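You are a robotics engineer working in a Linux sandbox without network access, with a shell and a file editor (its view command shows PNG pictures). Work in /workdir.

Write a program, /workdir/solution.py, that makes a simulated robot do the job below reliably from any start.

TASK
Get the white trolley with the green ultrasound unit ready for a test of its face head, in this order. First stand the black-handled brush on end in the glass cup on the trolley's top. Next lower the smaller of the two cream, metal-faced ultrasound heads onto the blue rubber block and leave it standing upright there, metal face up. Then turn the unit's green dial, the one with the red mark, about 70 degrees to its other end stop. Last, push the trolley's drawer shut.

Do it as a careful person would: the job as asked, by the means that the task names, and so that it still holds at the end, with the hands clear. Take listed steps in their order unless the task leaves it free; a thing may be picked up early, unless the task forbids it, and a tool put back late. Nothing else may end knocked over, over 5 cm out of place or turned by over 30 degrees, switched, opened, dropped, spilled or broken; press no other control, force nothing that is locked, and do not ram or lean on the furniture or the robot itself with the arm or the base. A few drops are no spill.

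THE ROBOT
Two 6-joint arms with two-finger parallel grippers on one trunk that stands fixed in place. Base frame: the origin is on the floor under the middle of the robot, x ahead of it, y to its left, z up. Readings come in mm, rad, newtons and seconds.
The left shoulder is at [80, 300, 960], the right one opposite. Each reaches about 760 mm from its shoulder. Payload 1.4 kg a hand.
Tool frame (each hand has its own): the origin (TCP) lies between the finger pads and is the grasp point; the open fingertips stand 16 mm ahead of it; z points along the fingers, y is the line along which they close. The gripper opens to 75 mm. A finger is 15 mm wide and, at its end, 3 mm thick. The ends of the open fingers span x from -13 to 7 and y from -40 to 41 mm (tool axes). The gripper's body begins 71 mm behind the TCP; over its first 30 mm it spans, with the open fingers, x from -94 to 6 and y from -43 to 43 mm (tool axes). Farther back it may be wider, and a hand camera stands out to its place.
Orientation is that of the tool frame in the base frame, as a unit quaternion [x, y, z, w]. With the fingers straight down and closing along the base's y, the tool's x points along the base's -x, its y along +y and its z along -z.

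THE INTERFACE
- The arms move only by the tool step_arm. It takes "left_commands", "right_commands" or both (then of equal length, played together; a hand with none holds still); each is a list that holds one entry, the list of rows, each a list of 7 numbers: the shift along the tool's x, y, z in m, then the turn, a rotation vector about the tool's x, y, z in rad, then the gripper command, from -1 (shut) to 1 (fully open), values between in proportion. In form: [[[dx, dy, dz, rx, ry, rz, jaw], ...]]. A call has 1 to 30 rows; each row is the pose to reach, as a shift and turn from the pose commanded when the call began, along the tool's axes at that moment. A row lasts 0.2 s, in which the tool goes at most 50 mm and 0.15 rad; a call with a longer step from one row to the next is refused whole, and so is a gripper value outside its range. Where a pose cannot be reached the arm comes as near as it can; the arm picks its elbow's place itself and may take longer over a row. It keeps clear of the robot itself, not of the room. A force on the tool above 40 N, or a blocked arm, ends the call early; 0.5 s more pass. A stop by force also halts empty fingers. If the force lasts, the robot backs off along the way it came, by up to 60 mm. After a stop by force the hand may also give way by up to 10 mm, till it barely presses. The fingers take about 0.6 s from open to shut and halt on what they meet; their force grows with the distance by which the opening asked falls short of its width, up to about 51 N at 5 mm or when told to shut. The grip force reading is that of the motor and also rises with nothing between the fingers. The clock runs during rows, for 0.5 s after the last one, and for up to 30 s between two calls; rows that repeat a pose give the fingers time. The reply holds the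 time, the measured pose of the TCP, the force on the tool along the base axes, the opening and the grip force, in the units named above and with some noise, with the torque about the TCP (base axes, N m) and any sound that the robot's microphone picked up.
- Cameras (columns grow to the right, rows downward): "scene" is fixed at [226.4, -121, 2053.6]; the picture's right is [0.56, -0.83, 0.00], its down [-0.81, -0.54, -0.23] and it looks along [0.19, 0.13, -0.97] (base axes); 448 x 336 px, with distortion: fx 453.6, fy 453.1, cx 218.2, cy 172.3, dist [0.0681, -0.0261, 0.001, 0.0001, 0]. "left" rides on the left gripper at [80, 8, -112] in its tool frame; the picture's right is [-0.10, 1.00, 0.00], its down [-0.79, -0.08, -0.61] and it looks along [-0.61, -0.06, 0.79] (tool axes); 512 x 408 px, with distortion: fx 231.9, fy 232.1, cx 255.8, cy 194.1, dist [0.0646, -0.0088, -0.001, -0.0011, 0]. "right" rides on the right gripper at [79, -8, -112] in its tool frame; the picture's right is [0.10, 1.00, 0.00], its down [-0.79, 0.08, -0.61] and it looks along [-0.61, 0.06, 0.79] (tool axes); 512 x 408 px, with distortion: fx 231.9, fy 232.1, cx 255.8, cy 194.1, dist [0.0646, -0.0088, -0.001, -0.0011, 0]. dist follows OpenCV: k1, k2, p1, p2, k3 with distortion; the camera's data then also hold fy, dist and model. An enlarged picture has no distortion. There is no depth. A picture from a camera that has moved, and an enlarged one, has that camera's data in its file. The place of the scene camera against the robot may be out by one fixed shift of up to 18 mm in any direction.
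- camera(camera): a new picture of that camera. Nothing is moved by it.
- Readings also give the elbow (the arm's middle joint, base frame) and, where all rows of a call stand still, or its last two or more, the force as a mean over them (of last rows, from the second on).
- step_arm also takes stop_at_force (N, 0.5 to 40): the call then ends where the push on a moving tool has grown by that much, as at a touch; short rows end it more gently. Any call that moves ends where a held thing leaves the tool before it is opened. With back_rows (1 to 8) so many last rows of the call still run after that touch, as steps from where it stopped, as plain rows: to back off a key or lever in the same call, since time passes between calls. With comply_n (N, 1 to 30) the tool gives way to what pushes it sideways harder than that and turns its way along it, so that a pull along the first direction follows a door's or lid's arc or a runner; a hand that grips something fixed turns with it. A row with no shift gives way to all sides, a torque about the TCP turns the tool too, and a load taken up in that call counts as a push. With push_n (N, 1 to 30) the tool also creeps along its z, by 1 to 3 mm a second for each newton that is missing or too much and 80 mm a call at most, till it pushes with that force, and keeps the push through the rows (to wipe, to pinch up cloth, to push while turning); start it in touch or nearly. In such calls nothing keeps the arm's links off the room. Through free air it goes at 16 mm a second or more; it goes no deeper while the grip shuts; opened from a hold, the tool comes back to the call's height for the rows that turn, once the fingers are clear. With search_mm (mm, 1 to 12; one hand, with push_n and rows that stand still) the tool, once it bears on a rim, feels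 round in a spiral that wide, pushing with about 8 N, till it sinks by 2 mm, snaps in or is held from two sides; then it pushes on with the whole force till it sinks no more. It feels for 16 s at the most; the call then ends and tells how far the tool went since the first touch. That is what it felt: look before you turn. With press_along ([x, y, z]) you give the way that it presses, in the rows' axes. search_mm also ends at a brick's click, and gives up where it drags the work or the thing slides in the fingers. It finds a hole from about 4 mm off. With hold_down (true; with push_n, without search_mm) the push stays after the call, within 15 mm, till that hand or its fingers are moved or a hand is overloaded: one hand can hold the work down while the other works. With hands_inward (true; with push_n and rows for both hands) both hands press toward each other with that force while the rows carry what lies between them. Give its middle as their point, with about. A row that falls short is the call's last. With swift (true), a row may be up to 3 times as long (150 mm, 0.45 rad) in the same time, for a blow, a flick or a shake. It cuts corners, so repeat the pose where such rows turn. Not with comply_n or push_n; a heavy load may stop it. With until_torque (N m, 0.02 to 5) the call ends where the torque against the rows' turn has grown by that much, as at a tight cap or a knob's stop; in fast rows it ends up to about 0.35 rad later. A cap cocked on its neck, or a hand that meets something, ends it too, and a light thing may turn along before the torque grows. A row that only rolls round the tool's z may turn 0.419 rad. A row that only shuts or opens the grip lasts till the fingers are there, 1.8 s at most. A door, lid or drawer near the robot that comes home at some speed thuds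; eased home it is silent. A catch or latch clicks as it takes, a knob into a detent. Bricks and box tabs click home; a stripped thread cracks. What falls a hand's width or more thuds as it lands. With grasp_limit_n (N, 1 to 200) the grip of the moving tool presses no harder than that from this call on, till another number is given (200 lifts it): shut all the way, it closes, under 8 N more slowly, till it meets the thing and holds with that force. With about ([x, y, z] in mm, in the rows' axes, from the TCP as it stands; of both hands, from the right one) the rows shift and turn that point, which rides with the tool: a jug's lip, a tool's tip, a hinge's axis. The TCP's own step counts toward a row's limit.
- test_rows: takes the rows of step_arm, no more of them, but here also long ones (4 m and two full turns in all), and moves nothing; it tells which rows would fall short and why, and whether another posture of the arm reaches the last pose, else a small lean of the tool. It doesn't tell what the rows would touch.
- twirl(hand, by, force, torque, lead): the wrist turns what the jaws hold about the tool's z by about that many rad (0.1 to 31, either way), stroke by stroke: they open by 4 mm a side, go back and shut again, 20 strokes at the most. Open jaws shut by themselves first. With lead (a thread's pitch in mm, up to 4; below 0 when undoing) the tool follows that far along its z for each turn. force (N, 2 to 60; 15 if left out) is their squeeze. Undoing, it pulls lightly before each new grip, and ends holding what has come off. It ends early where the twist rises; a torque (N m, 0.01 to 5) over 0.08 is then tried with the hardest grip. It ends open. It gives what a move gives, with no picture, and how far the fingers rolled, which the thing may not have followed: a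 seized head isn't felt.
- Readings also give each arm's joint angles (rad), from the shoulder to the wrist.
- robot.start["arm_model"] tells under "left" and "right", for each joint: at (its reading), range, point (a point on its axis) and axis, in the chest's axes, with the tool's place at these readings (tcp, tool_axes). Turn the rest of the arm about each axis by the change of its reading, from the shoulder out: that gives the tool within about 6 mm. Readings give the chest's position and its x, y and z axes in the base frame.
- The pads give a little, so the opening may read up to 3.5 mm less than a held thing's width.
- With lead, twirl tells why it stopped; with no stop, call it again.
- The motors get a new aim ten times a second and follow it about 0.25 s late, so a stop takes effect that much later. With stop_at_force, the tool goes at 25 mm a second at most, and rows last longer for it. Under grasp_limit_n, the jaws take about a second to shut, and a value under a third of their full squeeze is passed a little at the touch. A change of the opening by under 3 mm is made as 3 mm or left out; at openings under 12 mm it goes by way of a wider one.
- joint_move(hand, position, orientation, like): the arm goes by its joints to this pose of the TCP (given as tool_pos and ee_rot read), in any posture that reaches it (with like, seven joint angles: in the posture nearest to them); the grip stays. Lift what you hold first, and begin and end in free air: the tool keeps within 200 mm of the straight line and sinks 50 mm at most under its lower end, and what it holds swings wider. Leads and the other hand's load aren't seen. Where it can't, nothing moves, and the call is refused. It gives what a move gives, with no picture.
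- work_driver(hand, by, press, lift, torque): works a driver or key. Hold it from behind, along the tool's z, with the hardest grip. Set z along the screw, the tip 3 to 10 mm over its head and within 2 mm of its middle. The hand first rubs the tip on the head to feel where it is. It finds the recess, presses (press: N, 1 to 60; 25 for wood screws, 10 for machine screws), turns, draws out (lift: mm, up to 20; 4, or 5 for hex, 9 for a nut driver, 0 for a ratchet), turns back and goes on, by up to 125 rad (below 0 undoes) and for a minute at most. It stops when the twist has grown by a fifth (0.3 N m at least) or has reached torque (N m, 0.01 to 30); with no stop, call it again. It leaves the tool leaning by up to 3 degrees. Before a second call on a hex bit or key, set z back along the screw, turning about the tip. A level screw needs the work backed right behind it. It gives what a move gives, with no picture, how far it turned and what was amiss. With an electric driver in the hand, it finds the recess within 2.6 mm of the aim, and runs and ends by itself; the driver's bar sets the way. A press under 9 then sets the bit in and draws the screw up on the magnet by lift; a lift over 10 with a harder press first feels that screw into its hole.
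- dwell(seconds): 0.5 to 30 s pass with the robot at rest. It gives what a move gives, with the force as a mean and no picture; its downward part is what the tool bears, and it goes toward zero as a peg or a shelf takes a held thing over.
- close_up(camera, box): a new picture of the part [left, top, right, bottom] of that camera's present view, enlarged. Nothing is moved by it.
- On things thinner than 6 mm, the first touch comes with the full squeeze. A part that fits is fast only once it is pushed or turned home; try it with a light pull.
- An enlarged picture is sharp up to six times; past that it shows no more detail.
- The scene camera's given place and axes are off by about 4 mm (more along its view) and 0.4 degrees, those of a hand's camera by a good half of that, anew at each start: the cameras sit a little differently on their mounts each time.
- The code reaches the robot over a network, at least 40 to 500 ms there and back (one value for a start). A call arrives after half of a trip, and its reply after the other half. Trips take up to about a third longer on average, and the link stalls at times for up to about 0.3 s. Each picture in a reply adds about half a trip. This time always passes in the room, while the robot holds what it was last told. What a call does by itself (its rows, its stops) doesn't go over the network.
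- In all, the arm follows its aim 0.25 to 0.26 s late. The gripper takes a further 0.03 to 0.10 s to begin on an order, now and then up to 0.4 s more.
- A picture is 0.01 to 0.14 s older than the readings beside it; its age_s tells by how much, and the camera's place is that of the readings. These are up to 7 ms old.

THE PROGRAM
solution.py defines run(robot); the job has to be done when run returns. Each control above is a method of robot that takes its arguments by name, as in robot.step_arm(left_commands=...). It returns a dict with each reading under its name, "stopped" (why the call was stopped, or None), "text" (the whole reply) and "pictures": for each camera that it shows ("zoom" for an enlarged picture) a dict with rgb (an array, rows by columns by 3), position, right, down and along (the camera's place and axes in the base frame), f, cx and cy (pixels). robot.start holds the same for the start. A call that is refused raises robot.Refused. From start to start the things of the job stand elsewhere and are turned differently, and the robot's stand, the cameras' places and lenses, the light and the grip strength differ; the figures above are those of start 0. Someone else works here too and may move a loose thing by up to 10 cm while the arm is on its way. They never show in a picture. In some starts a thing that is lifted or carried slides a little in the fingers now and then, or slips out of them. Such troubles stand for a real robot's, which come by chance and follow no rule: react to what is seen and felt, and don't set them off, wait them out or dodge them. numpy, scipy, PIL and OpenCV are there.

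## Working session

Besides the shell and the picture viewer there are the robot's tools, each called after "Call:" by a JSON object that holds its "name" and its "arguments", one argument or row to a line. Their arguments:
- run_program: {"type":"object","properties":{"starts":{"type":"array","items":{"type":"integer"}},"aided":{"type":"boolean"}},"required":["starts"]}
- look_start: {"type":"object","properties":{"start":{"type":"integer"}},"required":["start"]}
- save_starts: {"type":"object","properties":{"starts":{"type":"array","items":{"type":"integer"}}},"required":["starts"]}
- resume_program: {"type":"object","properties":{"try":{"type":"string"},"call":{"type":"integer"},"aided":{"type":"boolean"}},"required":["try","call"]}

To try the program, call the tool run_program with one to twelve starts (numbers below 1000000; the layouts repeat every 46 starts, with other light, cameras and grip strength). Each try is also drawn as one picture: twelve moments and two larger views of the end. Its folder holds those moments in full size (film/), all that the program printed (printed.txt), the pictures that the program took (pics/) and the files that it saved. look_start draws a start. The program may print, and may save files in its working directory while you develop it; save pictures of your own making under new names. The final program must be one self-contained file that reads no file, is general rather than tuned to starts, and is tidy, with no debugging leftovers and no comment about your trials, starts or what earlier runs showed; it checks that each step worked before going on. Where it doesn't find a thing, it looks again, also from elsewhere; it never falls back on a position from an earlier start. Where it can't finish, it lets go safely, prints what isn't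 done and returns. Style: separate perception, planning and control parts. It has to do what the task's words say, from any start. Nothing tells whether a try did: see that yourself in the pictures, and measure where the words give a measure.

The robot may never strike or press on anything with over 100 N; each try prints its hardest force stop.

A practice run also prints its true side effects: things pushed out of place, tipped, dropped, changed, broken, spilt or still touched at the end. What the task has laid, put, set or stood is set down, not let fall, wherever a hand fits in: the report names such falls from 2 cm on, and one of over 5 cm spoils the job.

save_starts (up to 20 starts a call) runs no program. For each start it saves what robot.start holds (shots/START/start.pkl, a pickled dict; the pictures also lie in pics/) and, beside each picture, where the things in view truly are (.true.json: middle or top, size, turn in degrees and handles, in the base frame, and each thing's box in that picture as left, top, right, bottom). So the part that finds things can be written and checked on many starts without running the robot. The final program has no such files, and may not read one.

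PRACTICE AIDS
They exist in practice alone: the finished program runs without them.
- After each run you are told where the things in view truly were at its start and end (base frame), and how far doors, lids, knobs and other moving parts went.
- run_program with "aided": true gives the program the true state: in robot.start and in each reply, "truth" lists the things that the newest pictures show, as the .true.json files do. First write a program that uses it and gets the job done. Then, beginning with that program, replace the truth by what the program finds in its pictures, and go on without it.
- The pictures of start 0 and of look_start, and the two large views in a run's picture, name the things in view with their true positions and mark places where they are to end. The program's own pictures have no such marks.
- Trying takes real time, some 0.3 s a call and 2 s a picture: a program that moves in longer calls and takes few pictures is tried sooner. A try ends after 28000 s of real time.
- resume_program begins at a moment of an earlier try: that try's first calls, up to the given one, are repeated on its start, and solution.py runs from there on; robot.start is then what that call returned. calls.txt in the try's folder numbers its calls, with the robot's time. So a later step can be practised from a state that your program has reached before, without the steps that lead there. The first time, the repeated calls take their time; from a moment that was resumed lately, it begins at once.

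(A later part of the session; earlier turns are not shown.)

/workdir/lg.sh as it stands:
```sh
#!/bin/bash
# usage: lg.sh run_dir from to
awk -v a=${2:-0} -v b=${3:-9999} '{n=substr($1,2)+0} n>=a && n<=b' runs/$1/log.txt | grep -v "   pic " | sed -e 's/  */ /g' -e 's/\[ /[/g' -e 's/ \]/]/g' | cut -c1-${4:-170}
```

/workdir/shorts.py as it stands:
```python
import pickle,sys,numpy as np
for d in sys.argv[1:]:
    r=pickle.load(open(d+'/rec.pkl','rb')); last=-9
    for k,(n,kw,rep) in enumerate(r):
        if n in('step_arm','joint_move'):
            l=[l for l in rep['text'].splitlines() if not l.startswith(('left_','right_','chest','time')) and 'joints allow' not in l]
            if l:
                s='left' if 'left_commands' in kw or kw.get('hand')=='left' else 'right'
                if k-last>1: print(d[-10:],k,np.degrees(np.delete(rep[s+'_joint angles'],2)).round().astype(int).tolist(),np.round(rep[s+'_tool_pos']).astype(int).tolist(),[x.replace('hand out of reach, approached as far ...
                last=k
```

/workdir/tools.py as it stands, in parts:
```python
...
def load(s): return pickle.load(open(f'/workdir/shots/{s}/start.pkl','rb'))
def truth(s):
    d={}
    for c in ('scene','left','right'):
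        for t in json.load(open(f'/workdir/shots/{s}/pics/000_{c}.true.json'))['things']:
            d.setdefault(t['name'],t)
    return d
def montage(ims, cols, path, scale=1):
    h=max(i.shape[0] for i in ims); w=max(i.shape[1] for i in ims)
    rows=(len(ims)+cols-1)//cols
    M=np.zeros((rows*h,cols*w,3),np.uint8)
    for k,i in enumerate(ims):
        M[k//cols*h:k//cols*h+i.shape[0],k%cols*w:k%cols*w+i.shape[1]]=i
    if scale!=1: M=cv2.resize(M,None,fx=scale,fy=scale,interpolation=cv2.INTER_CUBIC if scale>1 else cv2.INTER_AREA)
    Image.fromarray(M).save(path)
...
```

```bash
cd /workdir && ./lg.sh 013_start7 18 40 200 | tail -22; echo; ./lg.sh 013_start42 18 45 200 | tail -32
```

```text
[18] find_head Match(v[-189.65, 11.28] p[-189.6 11.3 765.] z[0. 0. 100.] s[99 99 130] f[98 77 66]) 7.0s
[18] plan_view Plan(c4.2 clr126 p[110.1 -127.8 925.3] z[-22.1 73.2 -64.5]) 
[19] travel right at [108.4 -128.9 923.8] miss [-1.6 -1.1 -1.4] [-0.4 0.1 -0.1] w75.0 F[-2.3 1.3 1.1] dq [-0.1 -0.1 0.4 -0. -0.3 -0.1] 7.2s
[20] align n233 f0.91 [-0. 0.1 0.1] [0.1 1.4 0.8]
[20] find_head Match(v[-189.8, 11.16] p[-189.8 11.2 765.] z[0. 0. 100.] s[99 99 130] f[98 78 66]) 5.4s
[20] find_head Match(v[-189.67, 11.08] p[-189.7 11.1 765.] z[0. 0. 100.] s[99 99 130] f[98 78 66]) 4.2s
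[20] find_block Match(v[-230.81, 94.93, -0.03] p[-230.8 94.9 765.] z[0. 0. 100.] s[81] f[96]) 2.8s
[20] find_cup Match(v[-240.14, 203.5] p[-240.1 203.5 765.] z[0. 0. 100.] s[99 84] f[90 99]) 2.3s
[20] find_lying_brush Match(v[-16.82, -2.2, 3.37] p[107.9 26.5 770.] z[-97.5 -22.4 0.] s[99 99 99 80] f[97 83 99 83]) 4.6s
[21] align n13 f0.48 [-0.1 0. -0.] [-0.2 -0.4 0.]
[24] find_lying_brush Match(v[-16.91, -1.89, 3.37] p[107.8 26.8 770.] z[-97.5 -22.4 0.] s[99 99 99 80] f[99 89 98 83]) 
[25] grip (28.0,) right at [108.3 -127.8 922.2] w28.2 F[-1.1 2.1 0.2] 4.0s
[26] TRUE mask brush ((-2, 70, 770), 191, 0)
[26] travel right at [-26.9 -17.6 852.9] miss [-0.3 -0.6 0.3] [-0. -0. -0.3] w28.2 F[1. -0.1 1.3] dq [0.1 -0.1 0. -0.1 0.2 -0.3] 6.7s
[27] align n78 f0.66 [-0.2 0. 0.] [-1.1 -2.6 -1.6]
[27] find_lying_brush Match(v[-41.2, 62.15, 3.19] p[86.6 68.7 770.] z[-99.9 -5.1 0.] s[61 93 99 38] f[85 94 22 59]) 
[27] PRINT Setback: the brush has been moved
[30] find_lying_brush Match(v[-41.85, 62.48, 3.19] p[86. 69.1 770.] z[-99.9 -5.2 0.] s[58 89 99 38] f[85 95 20 60]) 
[30] plan_brush_shift None 4.4s
[30] PRINT Stopped: the brush is out of reach. Not done: stand the brush in the cup; set the face head on the block; turn the dial; shut the drawer
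[31] travel right at [86.3 -413.6 1040.6] miss [-0.6 1.3 1.2] [0.2 -0.2 -0.] w28.2 F[0.8 0.5 -0.5] dq [-0.3 0.2 0.1 0. 0. 0.3] 12.7s
[31] PRINT calls 31 pics 16 176s

[20] find_block Match(v[-228.93, 94.15, 0.0] p[-228.9 94.1 765.] z[0. 0. 100.] s[73] f[94]) 3.5s
[20] find_cup Match(v[-229.62, 209.32] p[-229.6 209.3 765.] z[0. 0. 100.] s[99 99] f[92 99]) 2.4s
[20] find_lying_brush Match(v[-62.45, 16.49, 3.19] p[65.4 22.2 770.] z[-99.9 -4.5 0.] s[99 99 99 80] f[96 80 96 82]) 8.2s
[21] align n9 f0.34 [-0.1 -0.1 -0.] [-0.1 -1.3 0.1]
[24] find_lying_brush Match(v[-62.35, 17.24, 3.18] p[65.5 22.8 770.] z[-99.9 -4.3 0.] s[99 99 99 80] f[97 79 86 80]) 
[25] grip (28.0,) right at [98.9 -182.7 906.4] w28.4 F[2.7 0.1 -1.] 4.3s
[26] travel right at [-65.2 -6.8 852.1] miss [0.2 -2.5 0.1] [-0.4 -0.2 -0.] w28.4 F[-4.5 -5.9 0.4] dq [0. -0.3 -0.3 0.3 0.2 0.] 4.6s
[27] align n52 f0.73 [-0.1 -0. -0.] [0.5 -2. 0.4]
[27] find_lying_brush Match(v[-67.6, 15.7, 3.19] p[60.3 21.3 770.] z[-99.9 -4.4 0.] s[82 99 99 65] f[95 81 99 83]) 
[29] settle right at [-65.9 4. 799.9] miss [0.7 -1.4 -1.5] [0.2 0. -0.1] w28.4 F[0. -0.7 -0.5] trim [0. 0.2 0.1 -0.2 0. 0.1] 
[29] line right at [-65.9 4. 799.9] miss [0.7 -1.4 -1.5] [0.2 0. -0.1] w28.4 F[0. -0.7 -0.5] 5.1s
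[30] align n26 f0.52 [-0.1 -0. 0.] [-0.1 -0.5 -0.7]
[30] find_lying_brush Match(v[-68.18, 15.88, 3.18] p[59.7 20.9 770.] z[-99.9 -3.9 0.] s[72 99 99 59] f[95 94 75 81]) 
[31] line right at [-65.9 10.3 789.1] miss [-0.2 0.8 7.2] [0.2 -0.3 -0.1] w28.4 F[-4.4 -5. 4.8] 3.5s
[32] TRUE mask brush ((-21, 20, 770), 181, 0)
[32] grip (15,) right at [-65.6 11.1 786.6] w15.5 F[-3.5 -4.1 4.2] 2.0s
[33] TRUE mask brush ((-21, 21, 770), 181, 0)
[33] line right at [-66.8 12.4 785.3] miss [-1.1 2.9 14.4] [1.3 -0.7 -0.1] w15.5 F[-8. -3.4 7.9] 2.9s
[34] TRUE mask brush ((-21, 30, 772), 182, 23)
[34] grip (0, 35) right at [-66.1 18.2 788.5] w8.2 F[-2.8 -1.3 6.9] 2.6s
[35] REPLY stopped in row 12 (right hand): the held thing left the tool; the commanded pose is now the measured one ["right joints allow a turn about the tool's z of: [3.665, -0.349]", 'chest position
[35] TRUE mask brush ((-13, -73, 652), 183, 180)
[35] PRINT Setback: the right arm was stopped: stopped in row 12 (right hand): the held thing left the tool; the commanded pose is now the measured one
[36] grip (28.0,) right at [-70.3 -8.2 847.2] w28.1 F[-0.1 -0.1 -0.3] 
[37] line right at [-78.5 -30.1 890.2] miss [-0.3 -1.1 -1.8] [-0.1 0. 0.2] w28.1 F[3.7 3.8 -0.7] 2.5s
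[39] find_lying_brush Match(v[-166.55, 291.89, 6.32] p[-294.5 287.8 770.] z[99.9 3.2 0.] s[80 99 6 45] f[27 20 0 70]) 
[39] plan_view Plan(c4.1 clr44 p[27.5 -34.4 876.9] z[22.6 50.9 -83.]) 
[41] travel right at [27.2 -33.4 878.8] miss [-0.3 1.1 1.9] [0.4 0. 0.1] w28.1 F[-5. -1.5 1.7] dq [-0. -0.3 -0.1 0.2 0.2 -0.] 7.2s
[43] align n232 f0.89 [0.2 -0.1 0.1] [0.7 1.2 -0.1]
[44] find_lying_brush Match(v[-166.52, 292.02, 0.03] p[-294.5 288.2 770.] z[100. 3. 0.] s[80 99 6 45] f[29 20 0 70]) 
[45] travel right at [102.5 -403.5 1042.9] miss [1.9 1.8 3.5] [0.3 -0.6 0.4] w28.1 F[2.5 -0.3 1.9] dq [-0.2 -0.1 0.8 0.1 0.1 0.2] 6.5s
[45] plan_view Plan(c5.1 clr51 p[-52.8 -73.7 1005.6] z[37.9 42.2 -82.3]) 
```

```bash
cd /workdir && python shorts.py runs/013_start13 runs/013_start16 runs/013_start31 runs/013_start4 | cut -c1-330; cat show.py
```

```text
13_start13 94 [-10, 69, 77, -54, 27, 65] [646, -230, 861] ['heard: click']
13_start13 109 [-8, 64, 91, -68, 38, 46] [644, -226, 862] ["right : row 1 (row 1: the arm can't take that pose from this posture; short by 0.0 mm and 0.07 rad)"]
13_start13 136 [-3, 63, 120, -65, 30, -27] [508, -190, 717] ['heard: click']
13_start16 48 [1, 54, 58, 44, 99, -1] [600, 318, 847] ['left : row 4 (row 4: the arm would meet the other arm; short by 12.0 mm and 0.0 rad)']
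13_start16 51 [1, 54, 58, 45, 99, 0] [598, 318, 848] ['left : row 4 (row 4: the arm would meet the other arm; short by 7.0 mm and 0.0 rad)']
13_start16 54 [1, 54, 58, 45, 99, -1] [598, 319, 847] ['left : row 4 (row 4: the arm would meet the other arm; short by 9.0 mm and 0.0 rad)']
13_start16 57 [1, 54, 58, 45, 99, 0] [597, 318, 847] ['left : row 4 (row 4: the arm would meet the other arm; short by 8.0 mm and 0.0 rad)']
13_start16 60 [1, 54, 57, 46, 99, 0] [599, 320, 849] ['left : row 4 (row 4: the arm would meet the other arm; short by 7.0 mm and 0.0 rad)']
13_start16 63 [1, 54, 56, 46, 99, 0] [601, 318, 853] ['left : row 4 (row 4: the arm would meet the other arm; short by 11.0 mm and 0.0 rad)']
13_start16 66 [1, 54, 57, 46, 99, 0] [597, 320, 850] ['left : row 3 (row 3: the arm would meet the other arm; short by 7.0 mm and 0.0 rad)']
13_start16 69 [1, 54, 56, 46, 99, 0] [599, 318, 852] ['left : row 4 (row 4: the arm would meet the other arm; short by 12.0 mm and 0.0 rad)']
13_start16 72 [1, 54, 57, 46, 99, 0] [597, 320, 849] ['left : row 4 (row 4: the arm would meet the other arm; short by 10.0 mm and 0.0 rad)']
13_start16 75 [1, 54, 56, 46, 99, 0] [599, 319, 853] ['left : row 3 (row 3: the arm would meet the other arm; short by 4.0 mm and 0.0 rad)']
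13_start16 78 [1, 54, 58, 46, 99, 0] [593, 319, 845] ['left : row 3 (row 3: the arm would meet the other arm; short by 6.0 mm and 0.0 rad)']
13_start16 81 [1, 54, 57, 45, 99, -1] [599, 319, 849] ['left : row 4 (row 4: the arm would meet the other arm; short by 9.0 mm and 0.0 rad)']
13_start16 84 [1, 54, 57, 45, 99, 0] [598, 320, 849] ['left : row 4 (row 4: the arm would meet the other arm; short by 9.0 mm and 0.0 rad)']
13_start16 87 [1, 54, 56, 47, 99, -1] [599, 319, 854] ['left : row 4 (row 4: the arm would meet the other arm; short by 13.0 mm and 0.0 rad)']
13_start16 90 [1, 54, 57, 46, 99, 0] [597, 319, 849] ['left : row 4 (row 4: the arm would meet the other arm; short by 14.0 mm and 0.0 rad)']
13_start16 93 [1, 54, 57, 46, 99, 0] [596, 319, 850] ['left : row 4 (row 4: the arm would meet the other arm; short by 10.0 mm and 0.0 rad)']
13_start31 106 [-5, 64, 70, -32, 40, -7] [714, -230, 867] ['heard: click']
13_start31 122 [-5, 77, 97, -65, 41, 76] [574, -191, 721] ['heard: click']
013_start4 104 [-1, 67, 77, -48, 38, 55] [660, -153, 856] ['heard: click']
013_start4 120 [9, 65, 116, -68, 42, -19] [517, -116, 710] ['heard: click']
import pickle,sys
from tools import *
rec=pickle.load(open(sys.argv[1]+'/rec.pkl','rb')); ims=[]
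for k in map(int,sys.argv[2:]):
    im=rec[k][2]['pictures']['zoom']['rgb'].copy(); cv2.putText(im,'%d %s'%(k,rec[k][1]['camera']),(5,20),0,.6,(255,255,0),2); ims.append(im)
montage(ims,min(len(ims),3),'/workdir/view.png')
```

```bash
cd /workdir && for r in 013_start4 013_start13 013_start16 013_start31; do echo == $r; grep -v "   pic " runs/$r/log.txt | sed -e 's/  */ /g' -e 's/\[ /[/g' -e 's/ \]/]/g' | grep -B2 -A8 "grip (15," | cut -c1-140; done
```

```text
== 013_start4
[31] line right at [97.7 6. 784.9] miss [-0.6 0.7 4.4] [-0. -0.2 0.1] w28.1 F[-11.3 -2.8 2.2] 3.7s
[32] TRUE mask brush ((98, 11, 770), 164, 0)
[32] grip (15,) right at [98.5 7.6 783.3] w15.1 F[-6.2 -1.9 1.3] 2.4s
[33] line right at [98.6 8.2 782.6] miss [0.3 2.9 13.1] [0.8 0.1 0.2] w15.1 F[2.4 0. 5.8] 2.8s
[34] TRUE mask brush ((98, 12, 772), 164, 16)
[34] grip (0, 35) right at [98.9 7.3 781.7] w8.4 F[2.5 0. 5.9] 3.3s
[35] TRUE mask brush ((94, 1, 836), 164, 15)
[35] line right at [94.7 -3.7 846.5] miss [-1.2 -0.2 -5.4] [-0.5 0.3 -0.] w8.4 F[2.1 0.7 -1.9] 6.1s
[35] pinch_brush bd0 Plan(c1.2 clr18 p[98.4 6.8 782.5] z[7.1 24.9 -96.6]) 40.8s
[36] TRUE mask brush ((98, -5, 837), 180, 20)
[36] travel right at [100.7 -9.9 847.3] miss [-1.3 -1.1 -4.4] [-0.4 0.2 -0.] w8.4 F[5.8 1.8 -0.6] dq [-0.1 -0.2 0.6 0.4 -0.1 -0.1] 4.6s
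--
[49] find_lying_brush Match(v[58.0, 9.81, 3.14] p[186. 10. 770.] z[-100. -0.1 0.] s[72 99 99 59] f[95 95 94 81]) 
[50] line right at [58.3 5.4 786.5] miss [-1.9 0.6 4.7] [0.1 0. 0.] w28.6 F[-7.9 -3.6 3.3] 4.1s
[51] grip (15,) right at [60. 7.8 787.9] w16.6 F[-3.6 -1.5 1.4] 3.0s
[52] TRUE mask brush ((99, 11, 770), 179, 0)
[52] line right at [60.5 8.5 784.2] miss [0.3 3.7 13.4] [1.2 -0.3 0.] w16.6 F[-3.7 -0.7 7.2] 3.4s
[53] TRUE mask brush ((100, 13, 772), 180, 23)
[53] grip (0, 35) right at [61.6 8.7 782.7] w8.6 F[-3.2 -1.4 4.9] 3.3s
[54] TRUE mask brush ((91, -6, 836), 180, 21)
[54] line right at [54. -9.1 848.7] miss [-0.1 -1.9 -3.8] [-0.5 0.3 -0.3] w8.5 F[1.7 0.8 -1.6] 6.6s
[54] pinch_brush bd0 Plan(c2.3 clr16 p[61.3 4. 783.8] z[17.4 33.7 -92.5]) 44.2s
[55] TRUE mask brush ((-173, 13, 1036), 130, 74)
== 013_start13
[31] line right at [132.4 16.7 786.7] miss [0.3 -0.2 5.8] [0.2 -0.2 0.3] w28.4 F[-7. -1.2 2.2] 3.4s
[32] TRUE mask brush ((94, 21, 770), 6, 0)
[32] grip (15,) right at [134.3 18.6 787.4] w15.4 F[-1.7 -0.2 0.9] 2.3s
[33] TRUE mask brush ((94, 22, 770), 6, 0)
[33] line right at [135.6 20.1 783.7] miss [3.5 3.2 13.8] [1.2 -0.6 -0.] w15.3 F[0.8 -1.3 5.3] 3.1s
[34] TRUE mask brush ((94, 25, 772), 5, 22)
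[34] grip (0, 35) right at [135.7 20.7 786.1] w8.5 F[4.6 -2.2 6.4] 2.7s
[35] TRUE mask brush ((91, 7, 835), 6, 22)
[35] line right at [133.9 2.4 850.6] miss [0.5 0.5 -0.6] [0.2 -0.1 -0.] w8.4 F[5.7 0.8 0.] 6.2s
[35] pinch_brush bd0 Plan(c4.6 clr9 p[128.3 16.7 782.9] z[-3.7 42.1 -90.6]) 35.7s
[36] TRUE mask brush ((-212, -48, 1027), 48, 28)
== 013_start16
[30] find_lying_brush Match(v[88.13, 9.56, -0.0] p[-39.9 9.7 770.] z[100. -0.1 0.] s[99 99 99 55] f[98 80 96 79]) 
[31] line left at [6.4 7.4 785.7] miss [1.6 0.1 4.5] [0. -0.7 -0.] w28.4 F[-7.3 -0.1 2.] 3.3s
[32] grip (15,) left at [6.4 7.2 785.8] w15.4 F[-7.8 0.1 0.6] 2.1s
[33] line left at [8.8 7.7 783.8] miss [4.1 0.3 13.6] [0. -1.3 0.] w15.1 F[-3.8 -1. 6.1] 2.9s
[34] TRUE mask brush ((48, 9, 771), 0, 10)
[34] grip (0, 35) left at [8.8 7.2 783.5] w8.4 F[-1.4 -0.3 3.7] 2.8s
[35] TRUE mask brush ((29, 5, 833), 0, 11)
[35] line left at [-8.7 2.4 848.4] miss [-1.2 0.9 -3.5] [0.1 0.6 -0.1] w8.4 F[1.9 0.7 -1.6] 6.1s
[35] pinch_brush bd1 Plan(c0.9 clr17 p[5.2 8.6 783.2] z[34.2 16.3 -92.5]) 42.6s
[36] TRUE mask brush ((-235, 62, 1029), -42, 65)
[37] TRUE mask brush ((-275, 218, 964), -26, 80)
== 013_start31
[30] line right at [100.8 9.6 787.9] miss [3.5 3.3 6.6] [0.8 -0.7 0.1] w28.2 F[-3.5 -0.3 2.2] 3.5s
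[31] TRUE mask brush ((131, 18, 770), 190, 0)
[31] grip (15,) right at [100. 8.8 785.1] w15.0 F[-6.1 -1. 0.5] 
[32] line right at [101.2 9.4 783.8] miss [4. 3.2 13.5] [0.9 -0.7 -0.] w15.3 F[2.9 0.9 7.1] 3.0s
[33] TRUE mask brush ((132, 18, 772), 191, 16)
[33] grip (0, 35) right at [101.1 9.7 783.3] w8.2 F[-2.5 0.2 4.3] 3.2s
[34] TRUE mask brush ((110, 0, 829), 191, 14)
[34] line right at [80.5 -8.3 843.1] miss [-0.4 -3.1 -7.3] [-0.7 0.5 0.2] w8.2 F[4.3 0.4 -1.7] 6.3s
[34] pinch_brush bd0 Plan(c1.9 clr24 p[96.5 6.4 783.4] z[44.8 31.6 -83.7]) 36.2s
[35] TRUE mask brush ((36, -2, 828), 180, 14)
[35] travel right at [4.7 -5. 842.2] miss [-1.2 -1.2 -8.3] [-0.6 0.5 -0.1] w8.2 F[0.6 0.3 -2.3] dq [0. -0.9 -0.2 -0.2 0. -0.3] 8.2s
--
[51] line right at [23.2 12.5 788.1] miss [2.5 4.4 6.3] [1.1 -0.5 0.] w28.2 F[-2.4 -0.5 1.9] 3.6s
[52] TRUE mask brush ((59, 16, 770), 178, 0)
[52] grip (15,) right at [23.3 12.3 787.8] w16.3 F[-3.4 -0.1 1.4] 
[53] TRUE mask brush ((60, 16, 770), 178, 0)
[53] line right at [23.7 12.9 784.6] miss [3. 4.7 13.7] [1.3 -0.9 -0.] w16.3 F[-0.4 1.3 6.2] 2.7s
[54] TRUE mask brush ((60, 18, 772), 180, 22)
[54] grip (0, 35) right at [24. 12.5 783.5] w8.5 F[-0.1 -0.1 5.4] 3.7s
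[55] TRUE mask brush ((50, -1, 833), 180, 20)
[55] line right at [13.8 -5.5 846.] miss [-0.7 -1.5 -6.5] [-0.7 0.3 0.2] w8.5 F[0.2 -1.6 -2.2] 5.9s
[55] pinch_brush bd0 Plan(c3.5 clr15 p[21. 8.1 783.8] z[17.4 33.7 -92.5]) 43.6s
[56] TRUE mask brush ((-226, 41, 1078), 150, 72)
```

```bash
cd /workdir && python show.py runs/013_start7 27 && cp view.png tmp/a.png && python show.py runs/013_start42 30 && python -c "
from tools import *
montage([np.array(Image.open(f)) for f in ('tmp/a.png','view.png')],2,'view.png')"; ls runs/013_start42 runs/013_start42/film; cat runs/013_start42/calls.txt | sed -n 28,38p
```

```text
runs/013_start42:
calls.txt
film
film.png
log.txt
pics
printed.txt
rec.pkl
solution.py

runs/013_start42/film:
00_0s.png
01_17s.png
02_35s.png
03_51s.png
04_73s.png
05_86s.png
06_91s.png
07_107s.png
08_122s.png
09_140s.png
10_161s.png
11_171s.png
28 76.4 s step_arm
29 77.8 s step_arm
30 77.9 s close_up
31 80.8 s step_arm
32 82.3 s step_arm
33 84.5 s step_arm
34 86.0 s step_arm
35 89.8 s step_arm
36 91.3 s step_arm
37 93.4 s step_arm
38 93.5 s close_up
```

View /workdir/view.png

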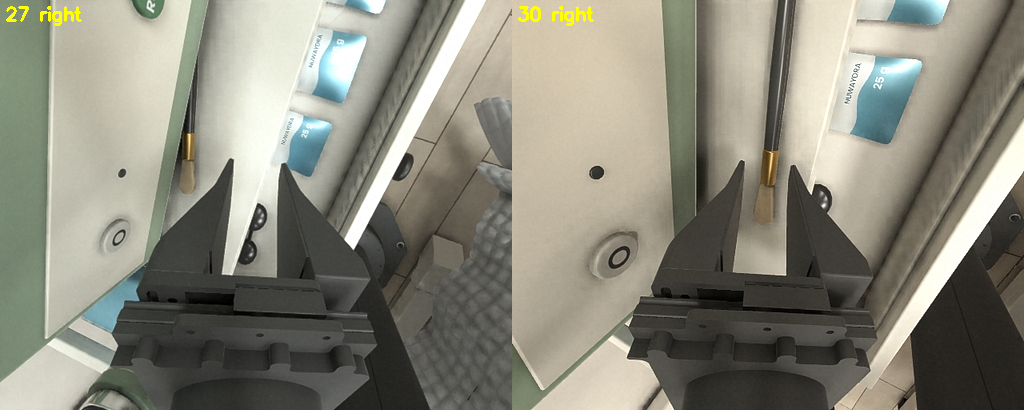

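```bash
cd /workdir; ./lg.sh 013_start16 36 52 170; echo; ./lg.sh 013_start31 117 157 150 | grep -v "align\|settle\|plan_view"
```

```text
[36] TRUE mask brush ((-235, 62, 1029), -42, 65)
[37] TRUE mask brush ((-275, 218, 964), -26, 80)
[37] travel left at [-287.1 212.3 1006.5] miss [-1. -0.9 -3.7] [-0.3 0.5 -0.3] w8.4 F[0.6 -1.7 0.5] dq [-0.1 -0. 0.7 0.3 -0.2 0.2] 22.3s
[38] align n24 f0.81 [-0.1 -0.1 -0.1] [1.6 -0.9 0.4]
[39] find_held Match(v[-0.07, -1.34, 3.31, 0.03] p[-301.7 234.7 1044.1] z[28.6 -15. -94.6] s[79 99 54 63] f[98 52 89 80]) 
[39] find_cup Match(v[-247.83, 204.82] p[-247.8 204.8 765.] z[0. 0. 100.] s[32 41] f[66 98]) 
[41] find_cup Match(v[-247.6, 203.4] p[-247.6 203.4 765.] z[0. 0. 100.] s[33 41] f[63 99]) 
[41] plan_view Plan(c7.3 clr47 p[-233.1 -27.3 960.5] z[-9. 86. -50.3]) 
[42] travel right at [-232.9 -27.4 965.6] miss [0.3 -0. 5.1] [0.5 -0.3 0.] w75.1 F[-5.4 -7.7 -0.1] dq [-0. -0.5 -0.1 0.2 0.1 0.] 11.6s
[44] align n18 f0.78 [-0.1 -0. -0.1] [-2.9 0.1 -0.3]
[45] find_cup Match(v[-253.08, 213.68] p[-253.1 213.7 765.] z[0. 0. 100.] s[67 39] f[86 75]) 
[46] TRUE mask brush ((-134, 46, 1155), -11, 30)
[47] TRUE mask brush ((35, 4, 844), 1, 10)
[47] travel left at [-7.2 1.3 859.] miss [0.3 -0.3 7.1] [-0. -0.9 -0.1] w8.4 F[-1.7 -1.2 2.9] dq [-0. -1.4 1. 0.6 -0. -0.] 29.1s
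[48] TRUE mask brush ((39, 4, 829), 0, 10)
[48] PRINT Setback: the left arm was stopped: a pose was out of its reach
[49] TRUE mask brush ((39, 4, 828), 0, 10)
[50] TRUE mask brush ((33, 4, 833), 1, 10)
[50] travel left at [-8. 1.2 849.3] miss [-0.6 -0.3 -2.6] [-0.1 0.3 0.] w8.4 F[2. -0.5 -0.8] dq [0. -0.2 -0.1 -0.1 0.1 0.] 4.8s
[51] TRUE mask brush ((37, 4, 830), 1, 10)
[51] PRINT Setback: the left arm was stopped: a pose was out of its reach
[52] TRUE mask brush ((36, 4, 828), 1, 10)

[119] find_drawer Match(v[101.59] p[0. -140.1 708.] z[0. -100. 0.] s[99 99] f[93 99]) 
[119] plan_drawer Plan(c2.6 clr17 p[-55.9 -32.3 709.1] z[68.3 68.3 -25.9]) 
[119] plan_drawer Plan(c0.3 clr24 p[45. -36.9 709.1] z[0. 96.6 -25.9]) 
[120] grip (0,) right at [19.5 -266.5 817.5] w0.0 F[2.3 -1.3 -0.3] 3.6s
[121] travel right at [47.1 -177. 711.] miss [2.1 1.4 1.9] [0.3 -0.5 -0.] w0.0 F[-1.6 -0.5 3.5] dq [0.1 -0.1 0.3 0.5 -0. 0.3] 5.7s
[122] REPLY None ["right joints allow a turn about the tool's z of: [0.698, -3.316]", 'chest position: [-0.3, -0.1, 959.9]', 'chest axes: [[1.0, 0.0, 
[122] TRUE white trolley drawer -0.0
[122] line right at [45.4 -37.9 712.5] miss [0.4 -7. 3.3] [0.7 0.2 0.6] w0.0 F[-9.7 -3.4 6.6] 7.7s
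[123] line right at [41.7 -89.7 704.3] miss [-3.3 -2.8 -4.8] [-0.2 0.7 0.3] w0.0 F[2.5 0.4 -3.1] 4.1s
[126] find_drawer Match(v[4.17] p[0. -42.7 708.] z[0. -100. 0.] s[99 99] f[96 98]) 
[126] PRINT Setback: the drawer is not shut
[127] grip (28.0,) right at [41.3 -90.2 705.3] w27.9 F[1.9 0.5 -3.1] 2.2s
[128] line right at [39.2 -139.5 715.] miss [-2.5 -1.1 -3.5] [-0.3 0.9 0.] w27.9 F[1.7 0.6 -3.8] 2.8s
[131] find_drawer Match(v[4.41] p[0. -42.9 708.] z[0. -100. 0.] s[99 99] f[95 99]) 
[131] plan_drawer Plan(c1.3 clr29 p[-97.7 -34.8 709.1] z[48.3 83.7 -25.9]) 
[131] plan_drawer Plan(c0.3 clr24 p[45. -36.9 709.1] z[0. 96.6 -25.9]) 
[132] grip (0,) right at [38. -140.7 716.7] w0.0 F[0.4 0.7 -2.9] 3.1s
[133] travel right at [48.2 -79.1 714.1] miss [3.2 2.2 5.] [0.4 -1. 0.1] w0.0 F[-1.4 -0.9 3.7] dq [0. -0.6 0.2 -0.1 0. -0.4] 2.1s
[134] line right at [47.4 -38.7 712.1] miss [2.4 -7.8 3.] [0.5 0.3 0.5] w0.0 F[-10.1 -4.9 7.5] 3.7s
[135] line right at [47.3 -38.1 712.] miss [2.3 -12.1 2.9] [0.9 0.9 0.9] w0.0 F[-12.4 -6.6 7.9] 4.1s
[136] line right at [47.4 -37.8 712.1] miss [2.4 -16. 3.] [1.2 1.3 1.7] w0.0 F[-12.9 -8.9 7.4] 4.9s
[137] line right at [42.5 -88.9 704.] miss [-2.5 -2.1 -5.1] [-0.5 1.1 0.1] w0.0 F[1.6 1.2 -3.5] 4.3s
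[140] find_drawer Match(v[4.24] p[0. -42.7 708.] z[0. -100. 0.] s[99 99] f[96 99]) 
[140] PRINT Setback: the drawer is not shut
[141] grip (28.0,) right at [41.7 -89.5 705.4] w27.9 F[2. -0.6 -4.] 2.3s
[142] line right at [38.6 -138.4 713.] miss [-3.4 -0.7 -5.6] [-0.6 1.4 -0.1] w27.9 F[1.4 1.4 -3.1] 2.8s
[145] find_drawer Match(v[4.26] p[0. -42.8 708.] z[0. -100. 0.] s[99 99] f[95 99]) 
[145] plan_drawer Plan(c1.3 clr29 p[-97.7 -34.8 709.1] z[48.3 83.7 -25.9]) 
[145] plan_drawer Plan(c0.3 clr24 p[45. -36.9 709.1] z[0. 96.6 -25.9]) 
[146] grip (0,) right at [39.2 -139.2 715.4] w0.3 F[0.4 0.9 -2.2] 3.2s
[147] travel right at [46.4 -78.6 712.7] miss [1.4 2.5 3.6] [0.5 -0.7 0.] w0.3 F[-2.1 -0.2 2.6] dq [0.2 -0.3 0.2 0.4 0.2 0.1] 2.2s
[148] line right at [45.9 -38.5 712.] miss [0.9 -7.6 2.8] [0.6 0.5 0.4] w0.3 F[-10.6 -4. 7.1] 4.1s
[149] line right at [45.9 -37.9 712.] miss [0.9 -11.7 2.8] [1. 1.1 1.2] w0.3 F[-11.9 -6.5 8.3] 4.5s
[150] line right at [45.8 -37.8 712.] miss [0.8 -15.7 2.8] [0.9 1.6 1.8] w0.3 F[-10.4 -9. 7.1] 5.1s
[151] line right at [42.7 -88.8 704.3] miss [-2.3 -2. -4.8] [-0.3 0.8 0.2] w0.3 F[2.3 0.2 -3.5] 4.4s
[154] find_drawer Match(v[2.54] p[0. -41. 708.] z[0. -100. 0.] s[99 99] f[96 99]) 
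[154] PRINT The job is done.
[155] grip (28.3,) right at [41.6 -89.4 705.9] w28.2 F[-0.2 0.2 -1.8] 2.3s
[156] line right at [39. -139.5 714.9] miss [-3. -1.9 -4.3] [-0.4 0.9 -0.1] w28.2 F[1.5 0.8 -3.7] 2.7s
[157] travel right at [-9.4 -409.8 1039.9] miss [-2.1 -1.3 0.5] [0.1 -0.2 -0.3] w28.2 F[1.1 0.8 -1.5] dq [0.1 0.6 -0.4 0. 0. -0.2] 6.2s
[157] PRINT calls 157 pics 65 584s
```

```bash
cd /workdir && ./lg.sh 013_start13 82 132 170 | grep -v "align\|settle\|plan_view"; python - <<'E'
from tools import *
t=truth(0)
for n in ('mask brush','face ultrasound head','gel pad sachet','eye shield','white trolley drawer','ultrasound unit'): print({k:v for k,v in t.get(n,{}).items() if k not in('box',)})
E
```

```text
[82] travel right at [78.2 -16.7 1030.3] miss [-0.4 -1.2 -3.8] [-0.5 0.4 -0.1] w69.7 F[-5.5 -2.8 -3.3] dq [0.1 0.1 0.4 -0.1 0.1 -0.1] 6.7s
[87] find_dial Match(v[-0.21, -0.29, -0.69] p[169.8 40.5 852.7] z[0. -100. 0.] s[99 99] f[99 99]) 
[87] plan_dial None 
[87] plan_dial Plan(c0.3 clr7 p[179.2 -8.9 855.6] z[-16.7 98.5 -4.8]) 
[88] grip (36.0,) right at [79. -14.8 1031.1] w36.0 F[1.4 1.3 0.6] 3.7s
[89] travel right at [167.1 -24.3 864.9] miss [-0.8 -0.6 -0.2] [-0.4 -0.1 -0.1] w36.0 F[0.7 0.1 0.] dq [-0.1 -0.4 0.3 -0.6 -0.3 -0.4] 8.5s
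[90] line right at [168.8 12.1 858.9] miss [-0.3 -1.6 0.3] [0. 0.2 0.1] w36.0 F[-4. -0.2 1.3] 2.9s
[92] line right at [170.2 35.7 856.7] miss [0.5 0.3 2.] [0.3 -0.3 0.2] w36.0 F[-4.3 -0.7 1.8] 3.0s
[93] grip (0, 25) right at [169.9 35.8 856.3] w24.4 F[-3.7 -0.8 1.] 3.1s
[94] REPLY None ["right joints allow a turn about the tool's z of: [0.873, -3.142]", 'chest position: [-0.0, 0.1, 960.0]', 'chest axes: [[1.0, 0.0, 0.0], [0.0, 1.0, 0.0],
[94] TRUE ultrasound unit head dial 70.0
[94] line right at [174.9 34.5 854.2] miss [3.2 -0.8 0.7] [0.6 -2.8 -0.4] w24.1 F[-5.3 1.7 2.] 11.8s
[95] TRUE ultrasound unit head dial 69.8
[95] PRINT Setback: the right arm was stopped: a pose was out of its reach
[99] find_dial Match(v[1.55, 1.25, 0.6] p[171.5 40.5 854.3] z[0. -100. 0.] s[99 99] f[93 99]) 
[99] plan_dial None 
[99] plan_dial Plan(c0.2 clr6 p[169.2 -8.5 852.4] z[-0. 100. 0.]) 
[100] grip (36.0,) right at [174.6 35.4 854.2] w36.1 F[0.6 -0.9 0.3] 2.4s
[102] travel right at [168.4 -25.3 848.2] miss [-1. -1.8 -4.1] [-0.3 0.5 -0.2] w36.1 F[3. -0.8 -3.4] dq [0.1 -0.3 0.4 0.2 0.1 -0.1] 7.0s
[103] line right at [169.6 14.7 854.3] miss [0.3 0.2 2.1] [0.2 -0.1 -0.] w36.1 F[-4.3 -0.2 2.8] 2.5s
[106] line right at [169.7 36.8 853.] miss [0.3 0.3 0.7] [0.2 -0.3 0.] w36.1 F[-3.9 1.7 2.7] 4.1s
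[107] TRUE ultrasound unit head dial 69.5
[107] grip (0, 25) right at [170.6 36.6 852.6] w24.6 F[-1.3 0.1 2.4] 2.8s
[108] TRUE ultrasound unit head dial 70.0
[108] line right at [170.8 36.3 853.] miss [1.6 -0.2 0.6] [0.4 -3.3 0.1] w24.6 F[-3.5 1.5 1.6] 3.9s
[109] TRUE ultrasound unit head dial 69.6
[109] PRINT Setback: the right arm was stopped: a pose was out of its reach
[113] find_dial Match(v[1.32, 1.91, 0.71] p[171.3 40.5 854.9] z[0. -100. 0.] s[99 99] f[89 99]) 
[113] plan_dial None 
[113] plan_dial Plan(c0.2 clr6 p[169.1 -8.5 852.6] z[-0. 100. 0.]) 
[114] grip (36.0,) right at [170.5 36.9 853.3] w35.6 F[0.2 -0.3 0.3] 2.0s
[116] travel right at [166.3 -24.9 846.4] miss [-2.9 -1.4 -6.1] [-0.2 0.6 0.] w35.6 F[-3.3 1.8 -0.9] dq [-0. -0.7 0.5 0.8 0. 0.3] 3.2s
[117] line right at [168.4 14.7 855.2] miss [-0.8 0.2 2.7] [0.1 -0.2 -0.1] w35.6 F[-3.9 -0.4 3.3] 2.6s
[119] line right at [168.9 36.3 855.] miss [-0.2 -0.2 2.5] [-0.1 -0.1 -0.] w35.6 F[-4.6 1.1 2.7] 2.8s
[120] TRUE ultrasound unit head dial 69.5
[120] grip (0, 25) right at [169. 36.7 852.2] w24.5 F[-1.9 0.3 1.3] 3.3s
[121] TRUE ultrasound unit head dial 70.0
[121] line right at [169.2 36.3 852.2] miss [0.1 -0.2 -0.3] [0.1 -1.7 -0.] w24.4 F[-5.1 0.3 1.5] 4.1s
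[122] TRUE ultrasound unit head dial 69.8
[122] grip (36.0,) right at [169.3 36.4 852.5] w36.4 F[-0.2 -0.3 -0.6] 3.8s
[123] line right at [166.5 -8.7 847.3] miss [-2.6 -0.2 -5.3] [-0.3 0.7 0.2] w36.4 F[0.5 -0.9 -1.9] 3.1s
[127] find_dial Match(v[1.72, 1.37, 0.61] p[171.7 40.5 854.4] z[0. -100. 0.] s[99 99] f[95 95]) 
[129] find_drawer Match(v[101.15] p[0. -139.7 708.] z[0. -100. 0.] s[99 99] f[51 99]) 
[130] travel right at [6.4 -222. 822.4] miss [-0.8 -0.8 -1.1] [-0.2 0.4 0.1] w36.4 F[1.3 -0.9 -1.7] dq [-0.1 -0.2 -0. 0.3 -0.2 0.1] 5.9s
{'name': 'mask brush', 'centre': [591.0, -117.0, 770.0], 'size': [175.0, 17.0, 11.0], 'yaw': 139.0, 'tilt': 0, 'foot_top_z': [765.0, 776.0]}
{'name': 'face ultrasound head', 'centre': [378.0, 81.0, 834.0], 'size': [50.0, 49.0, 138.0], 'yaw': -135.0, 'tilt': 0, 'foot_top_z': [765.0, 903.0]}
{'name': 'gel pad sachet', 'centre': [556.0, -120.0, 651.0], 'size': [75.0, 110.0, 7.0], 'yaw': -42.0, 'tilt': 0, 'foot_top_z': [647.0, 654.0]}
{'name': 'eye shield', 'centre': [426.0, 103.0, 654.0], 'size': [107.0, 36.0, 14.0], 'yaw': -49.0, 'tilt': 0, 'foot_top_z': [647.0, 661.0]}
{'name': 'white trolley drawer', 'centre': [505.0, -61.0, 671.0], 'handles': [[408.0, -158.0, 708.0]], 'moves': 'slides', 'axis': [-0.71, -0.71, 0.0], 'now': 100.0, 'shut_open': [0.0, 270.0]}
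{}
```

View /workdir/runs/013_start42/film.png

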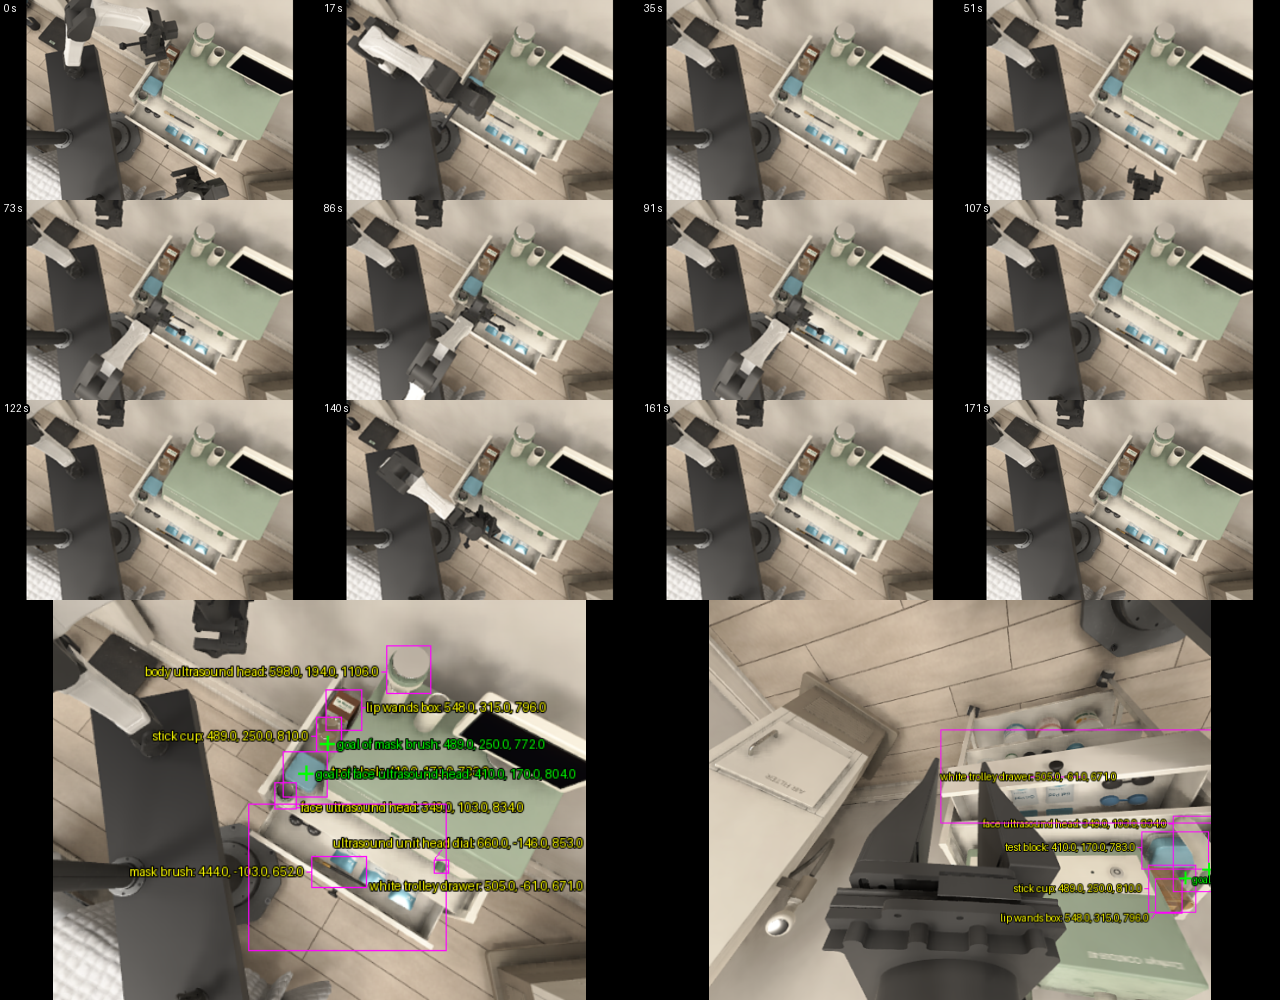

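```bash
cd /workdir && grep "   pic " runs/013_start42/log.txt | tail -18 | tr '\n' ';' | cut -c1-900; python show.py runs/013_start42 43 44 47 52 57 62
```

```text
[42]    pic 17 left [0, 64, 432, 408];[43]    pic 18 right [0, 0, 512, 408];[44]    pic 19 scene [91, 69, 448, 336];[47]    pic 20 left [0, 0, 512, 408];[48]    pic 21 right [0, 0, 512, 408];[49]    pic 22 scene [91, 69, 448, 336];[52]    pic 23 left [0, 0, 512, 408];[53]    pic 24 right [0, 0, 512, 408];[54]    pic 25 scene [91, 69, 448, 336];[57]    pic 26 left [0, 0, 512, 408];[58]    pic 27 right [0, 0, 512, 408];[59]    pic 28 scene [91, 69, 448, 336];[62]    pic 29 left [0, 0, 512, 408];[63]    pic 30 right [0, 0, 512, 408];[64]    pic 31 scene [37, 14, 393, 281];[67]    pic 32 left [0, 0, 512, 408];[68]    pic 33 right [0, 0, 512, 408];[69]    pic 34 scene [37, 14, 393, 281];
```

View /workdir/view.png

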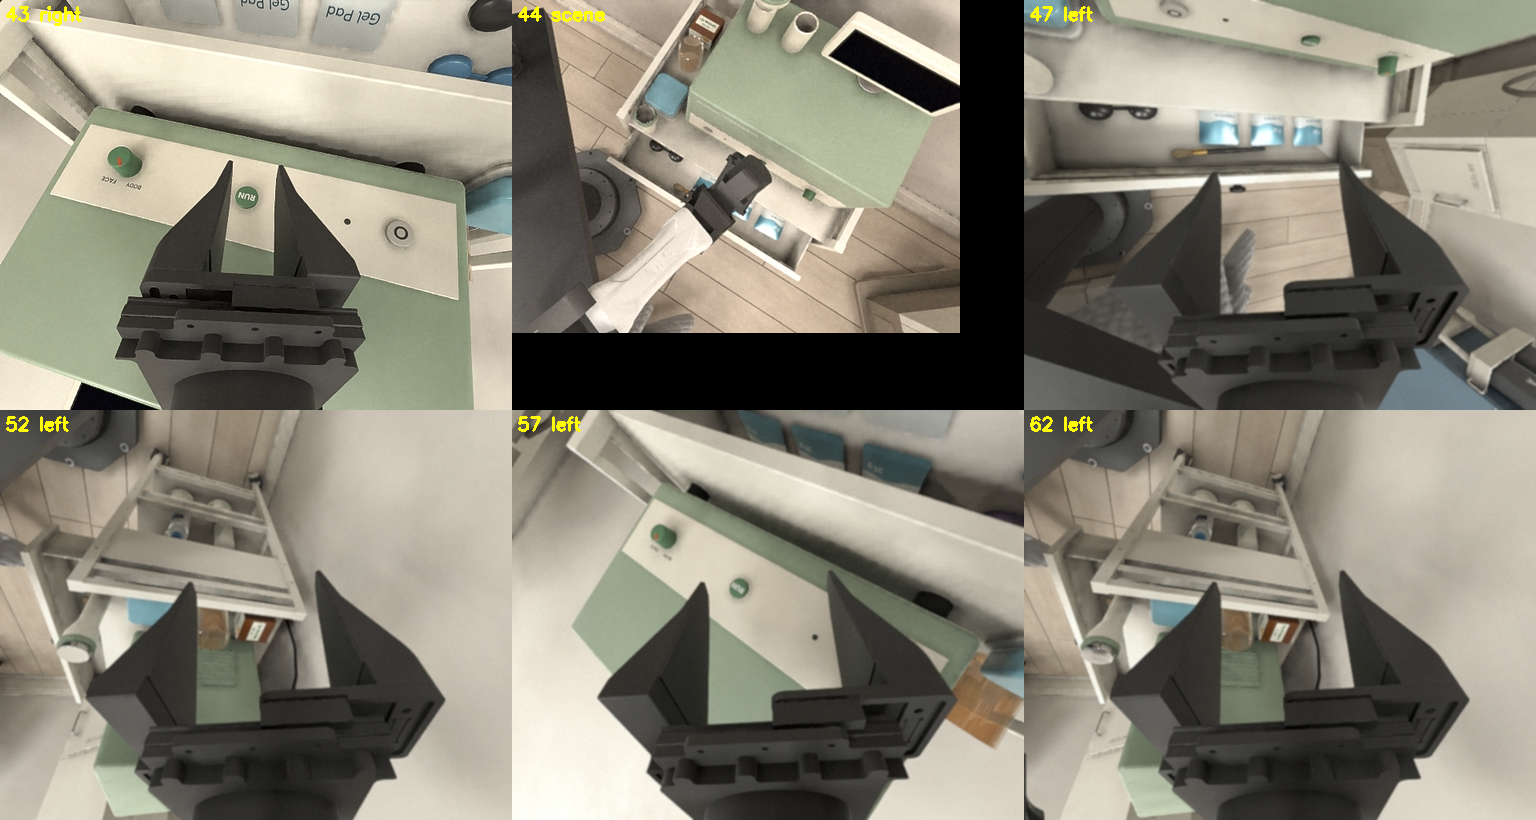

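```bash
cd /workdir && python - <<'E'
import pickle
r=pickle.load(open('runs/013_start31/rec.pkl','rb'))
print([k for k in r[122][2].keys()]); print(r[122][2].get('heard'), r[121][2].get('heard'))
r=pickle.load(open('runs/013_start13/rec.pkl','rb'))
print(r[95][2]['text'][-600:])
E
for r in 013_start4 013_start13 013_start31; do grep "review_head\|find_held\|TRUE face" runs/$r/log.txt | sed -e 's/  */ /g' -e 's/\[ /[/g' | cut -c1-150; echo; done
```

```text
['stopped', 'text', 'time', 'left_tool_pos', 'left_ee_rot', 'left_wrist_force', 'left_torque', 'left_grip_width', 'left_finger_force', 'left_joint angles', 'left_elbow', 'right_tool_pos', 'right_ee_rot', 'right_wrist_force', 'right_torque', 'right_grip_width', 'right_finger_force', 'right_joint angles', 'right_elbow', "right joints allow a turn about the tool's z of", 'chest position', 'chest axes', 'heard', 'truth', 'pictures']
click None
0.709, 0.607, 0.35]
right_wrist_force: [0.6, -0.3, 0.1]
right_mean force: [-0.07, -0.24, -0.05]
right_torque: [0.03, -0.02, -0.01]
right_grip_width: 36.1
right_finger_force: 0.0
right_joint angles: [-0.164, 1.204, 0.0, 1.344, -0.934, 0.471, 1.122]
right_elbow: [323.1, -344.1, 1055.0]
right hand out of reach, approached as far as the arm can: row 1 (row 1: the arm can't take that pose from this posture; short by 0.0 mm and 0.052 rad)
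right joints allow a turn about the tool's z of: [0.873, -3.142]
chest position: [-0.0, 0.1, 960.0]
chest axes: [[1.0, 0.0, 0.0], [0.0, 1.0, 0.0], [0.0, 0.0, 1.0]]
[0] TRUE face ultrasound head ((-190, 11, 834), -90, 0)
[58] find_held Match(v[8.38, 0.03, -3.16, -0.03] p[-240.8 201.6 877.4] z[0.1 7.7 99.7] s[99 0 0 51] f[83 0 0 79]) 
[76] TRUE face ultrasound head ((-198, 10, 878), -90, 2)
[77] TRUE face ultrasound head ((-240, 93, 879), -105, 2)
[78] TRUE face ultrasound head ((-235, 97, 884), -105, 1)
[79] TRUE face ultrasound head ((-235, 96, 886), -105, 0)
[80] TRUE face ultrasound head ((-234, 95, 886), -105, 1)
[83] find_held Match(v[1.15, 1.35, -0.91, 0.0] p[-235. 95.8 816.4] z[0.8 0.3 100. ] s[93 54 95] f[95 47 57]) 
[83] find_held Match(v[1.84, 0.33, -0.57, -0.0] p[-234.5 94.9 815.7] z[0.3 0.2 100. ] s[96 72 98] f[96 74 65]) 
[83] review_head off 1.8 lean 0.2 8.6s
[84] TRUE face ultrasound head ((-231, 97, 870), -105, 0)
[86] find_held Match(v[-0.22, 1.69, -0.37, 0.02] p[-232.6 97.8 800.5] z[0.7 0.1 100. ] s[91 54 96] f[93 46 60]) 
[86] review_head off 4.1 lean 0.4 5.6s
[87] TRUE face ultrasound head ((-232, 96, 870), -105, 0)

[0] TRUE face ultrasound head ((-129, 11, 834), 102, 0)
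[39] find_held Match(v[0.0, -0.0, 0.01, 0.0] p[-215.6 213.3 887.8] z[0.4 22.3 97.5] s[0 0 60 0] f[0 0 12 0]) 
[62] TRUE face ultrasound head ((-131, 11, 834), 102, 1)
[63] TRUE face ultrasound head ((-132, 3, 876), 102, 3)
[64] TRUE face ultrasound head ((-235, 87, 878), 72, 2)
[65] TRUE face ultrasound head ((-235, 93, 885), 72, 1)
[69] find_held Match(v[4.83, -1.26, -1.62, -0.02] p[-232.3 91.5 814.8] z[-1.2 -1.5 100. ] s[95 50 78] f[96 66 66]) 
[69] review_head off 5.2 lean 1.1 5.5s
[70] TRUE face ultrasound head ((-233, 93, 870), 71, 1)
[72] find_held Match(v[0.19, -1.06, 1.7, 0.03] p[-230.3 90.7 798.8] z[-0.2 -0.3 100. ] s[94 46 73] f[91 64 68]) 
[72] review_head off 3.5 lean 0.2 4.8s
[73] TRUE face ultrasound head ((-233, 92, 870), 71, 0)

[0] TRUE face ultrasound head ((-190, 11, 834), -90, 0)
[59] find_held Match(v[-0.01, -0.01, -0.05, -0.0] p[-244.1 215.5 885. ] z[-0.2 10.5 99.4] s[46 0 60 27] f[74 0 0 77]) 
[75] TRUE face ultrasound head ((-190, 10, 834), -90, 0)
[76] TRUE face ultrasound head ((-196, 9, 872), -90, 3)
[77] TRUE face ultrasound head ((-243, 93, 875), -105, 2)
[78] TRUE face ultrasound head ((-240, 93, 879), -105, 2)
[79] TRUE face ultrasound head ((-237, 97, 886), -105, 1)
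[83] find_held Match(v[3.85, 2.9, -0.98, 0.01] p[-238.5 99.3 816.7] z[0.6 -0.2 100. ] s[90 49 94] f[97 54 62]) 
[83] review_head off 8.3 lean 0.4 5.9s
[84] TRUE face ultrasound head ((-236, 96, 870), -104, 1)
[86] find_held Match(v[-0.23, 0.54, -0.25, 0.01] p[-238.7 99.3 800.5] z[0.6 -0.4 100. ] s[90 47 91] f[93 57 62]) 
[86] review_head off 8.4 lean 0.4 4.4s
[87] TRUE face ultrasound head ((-238, 98, 870), -104, 0)
```

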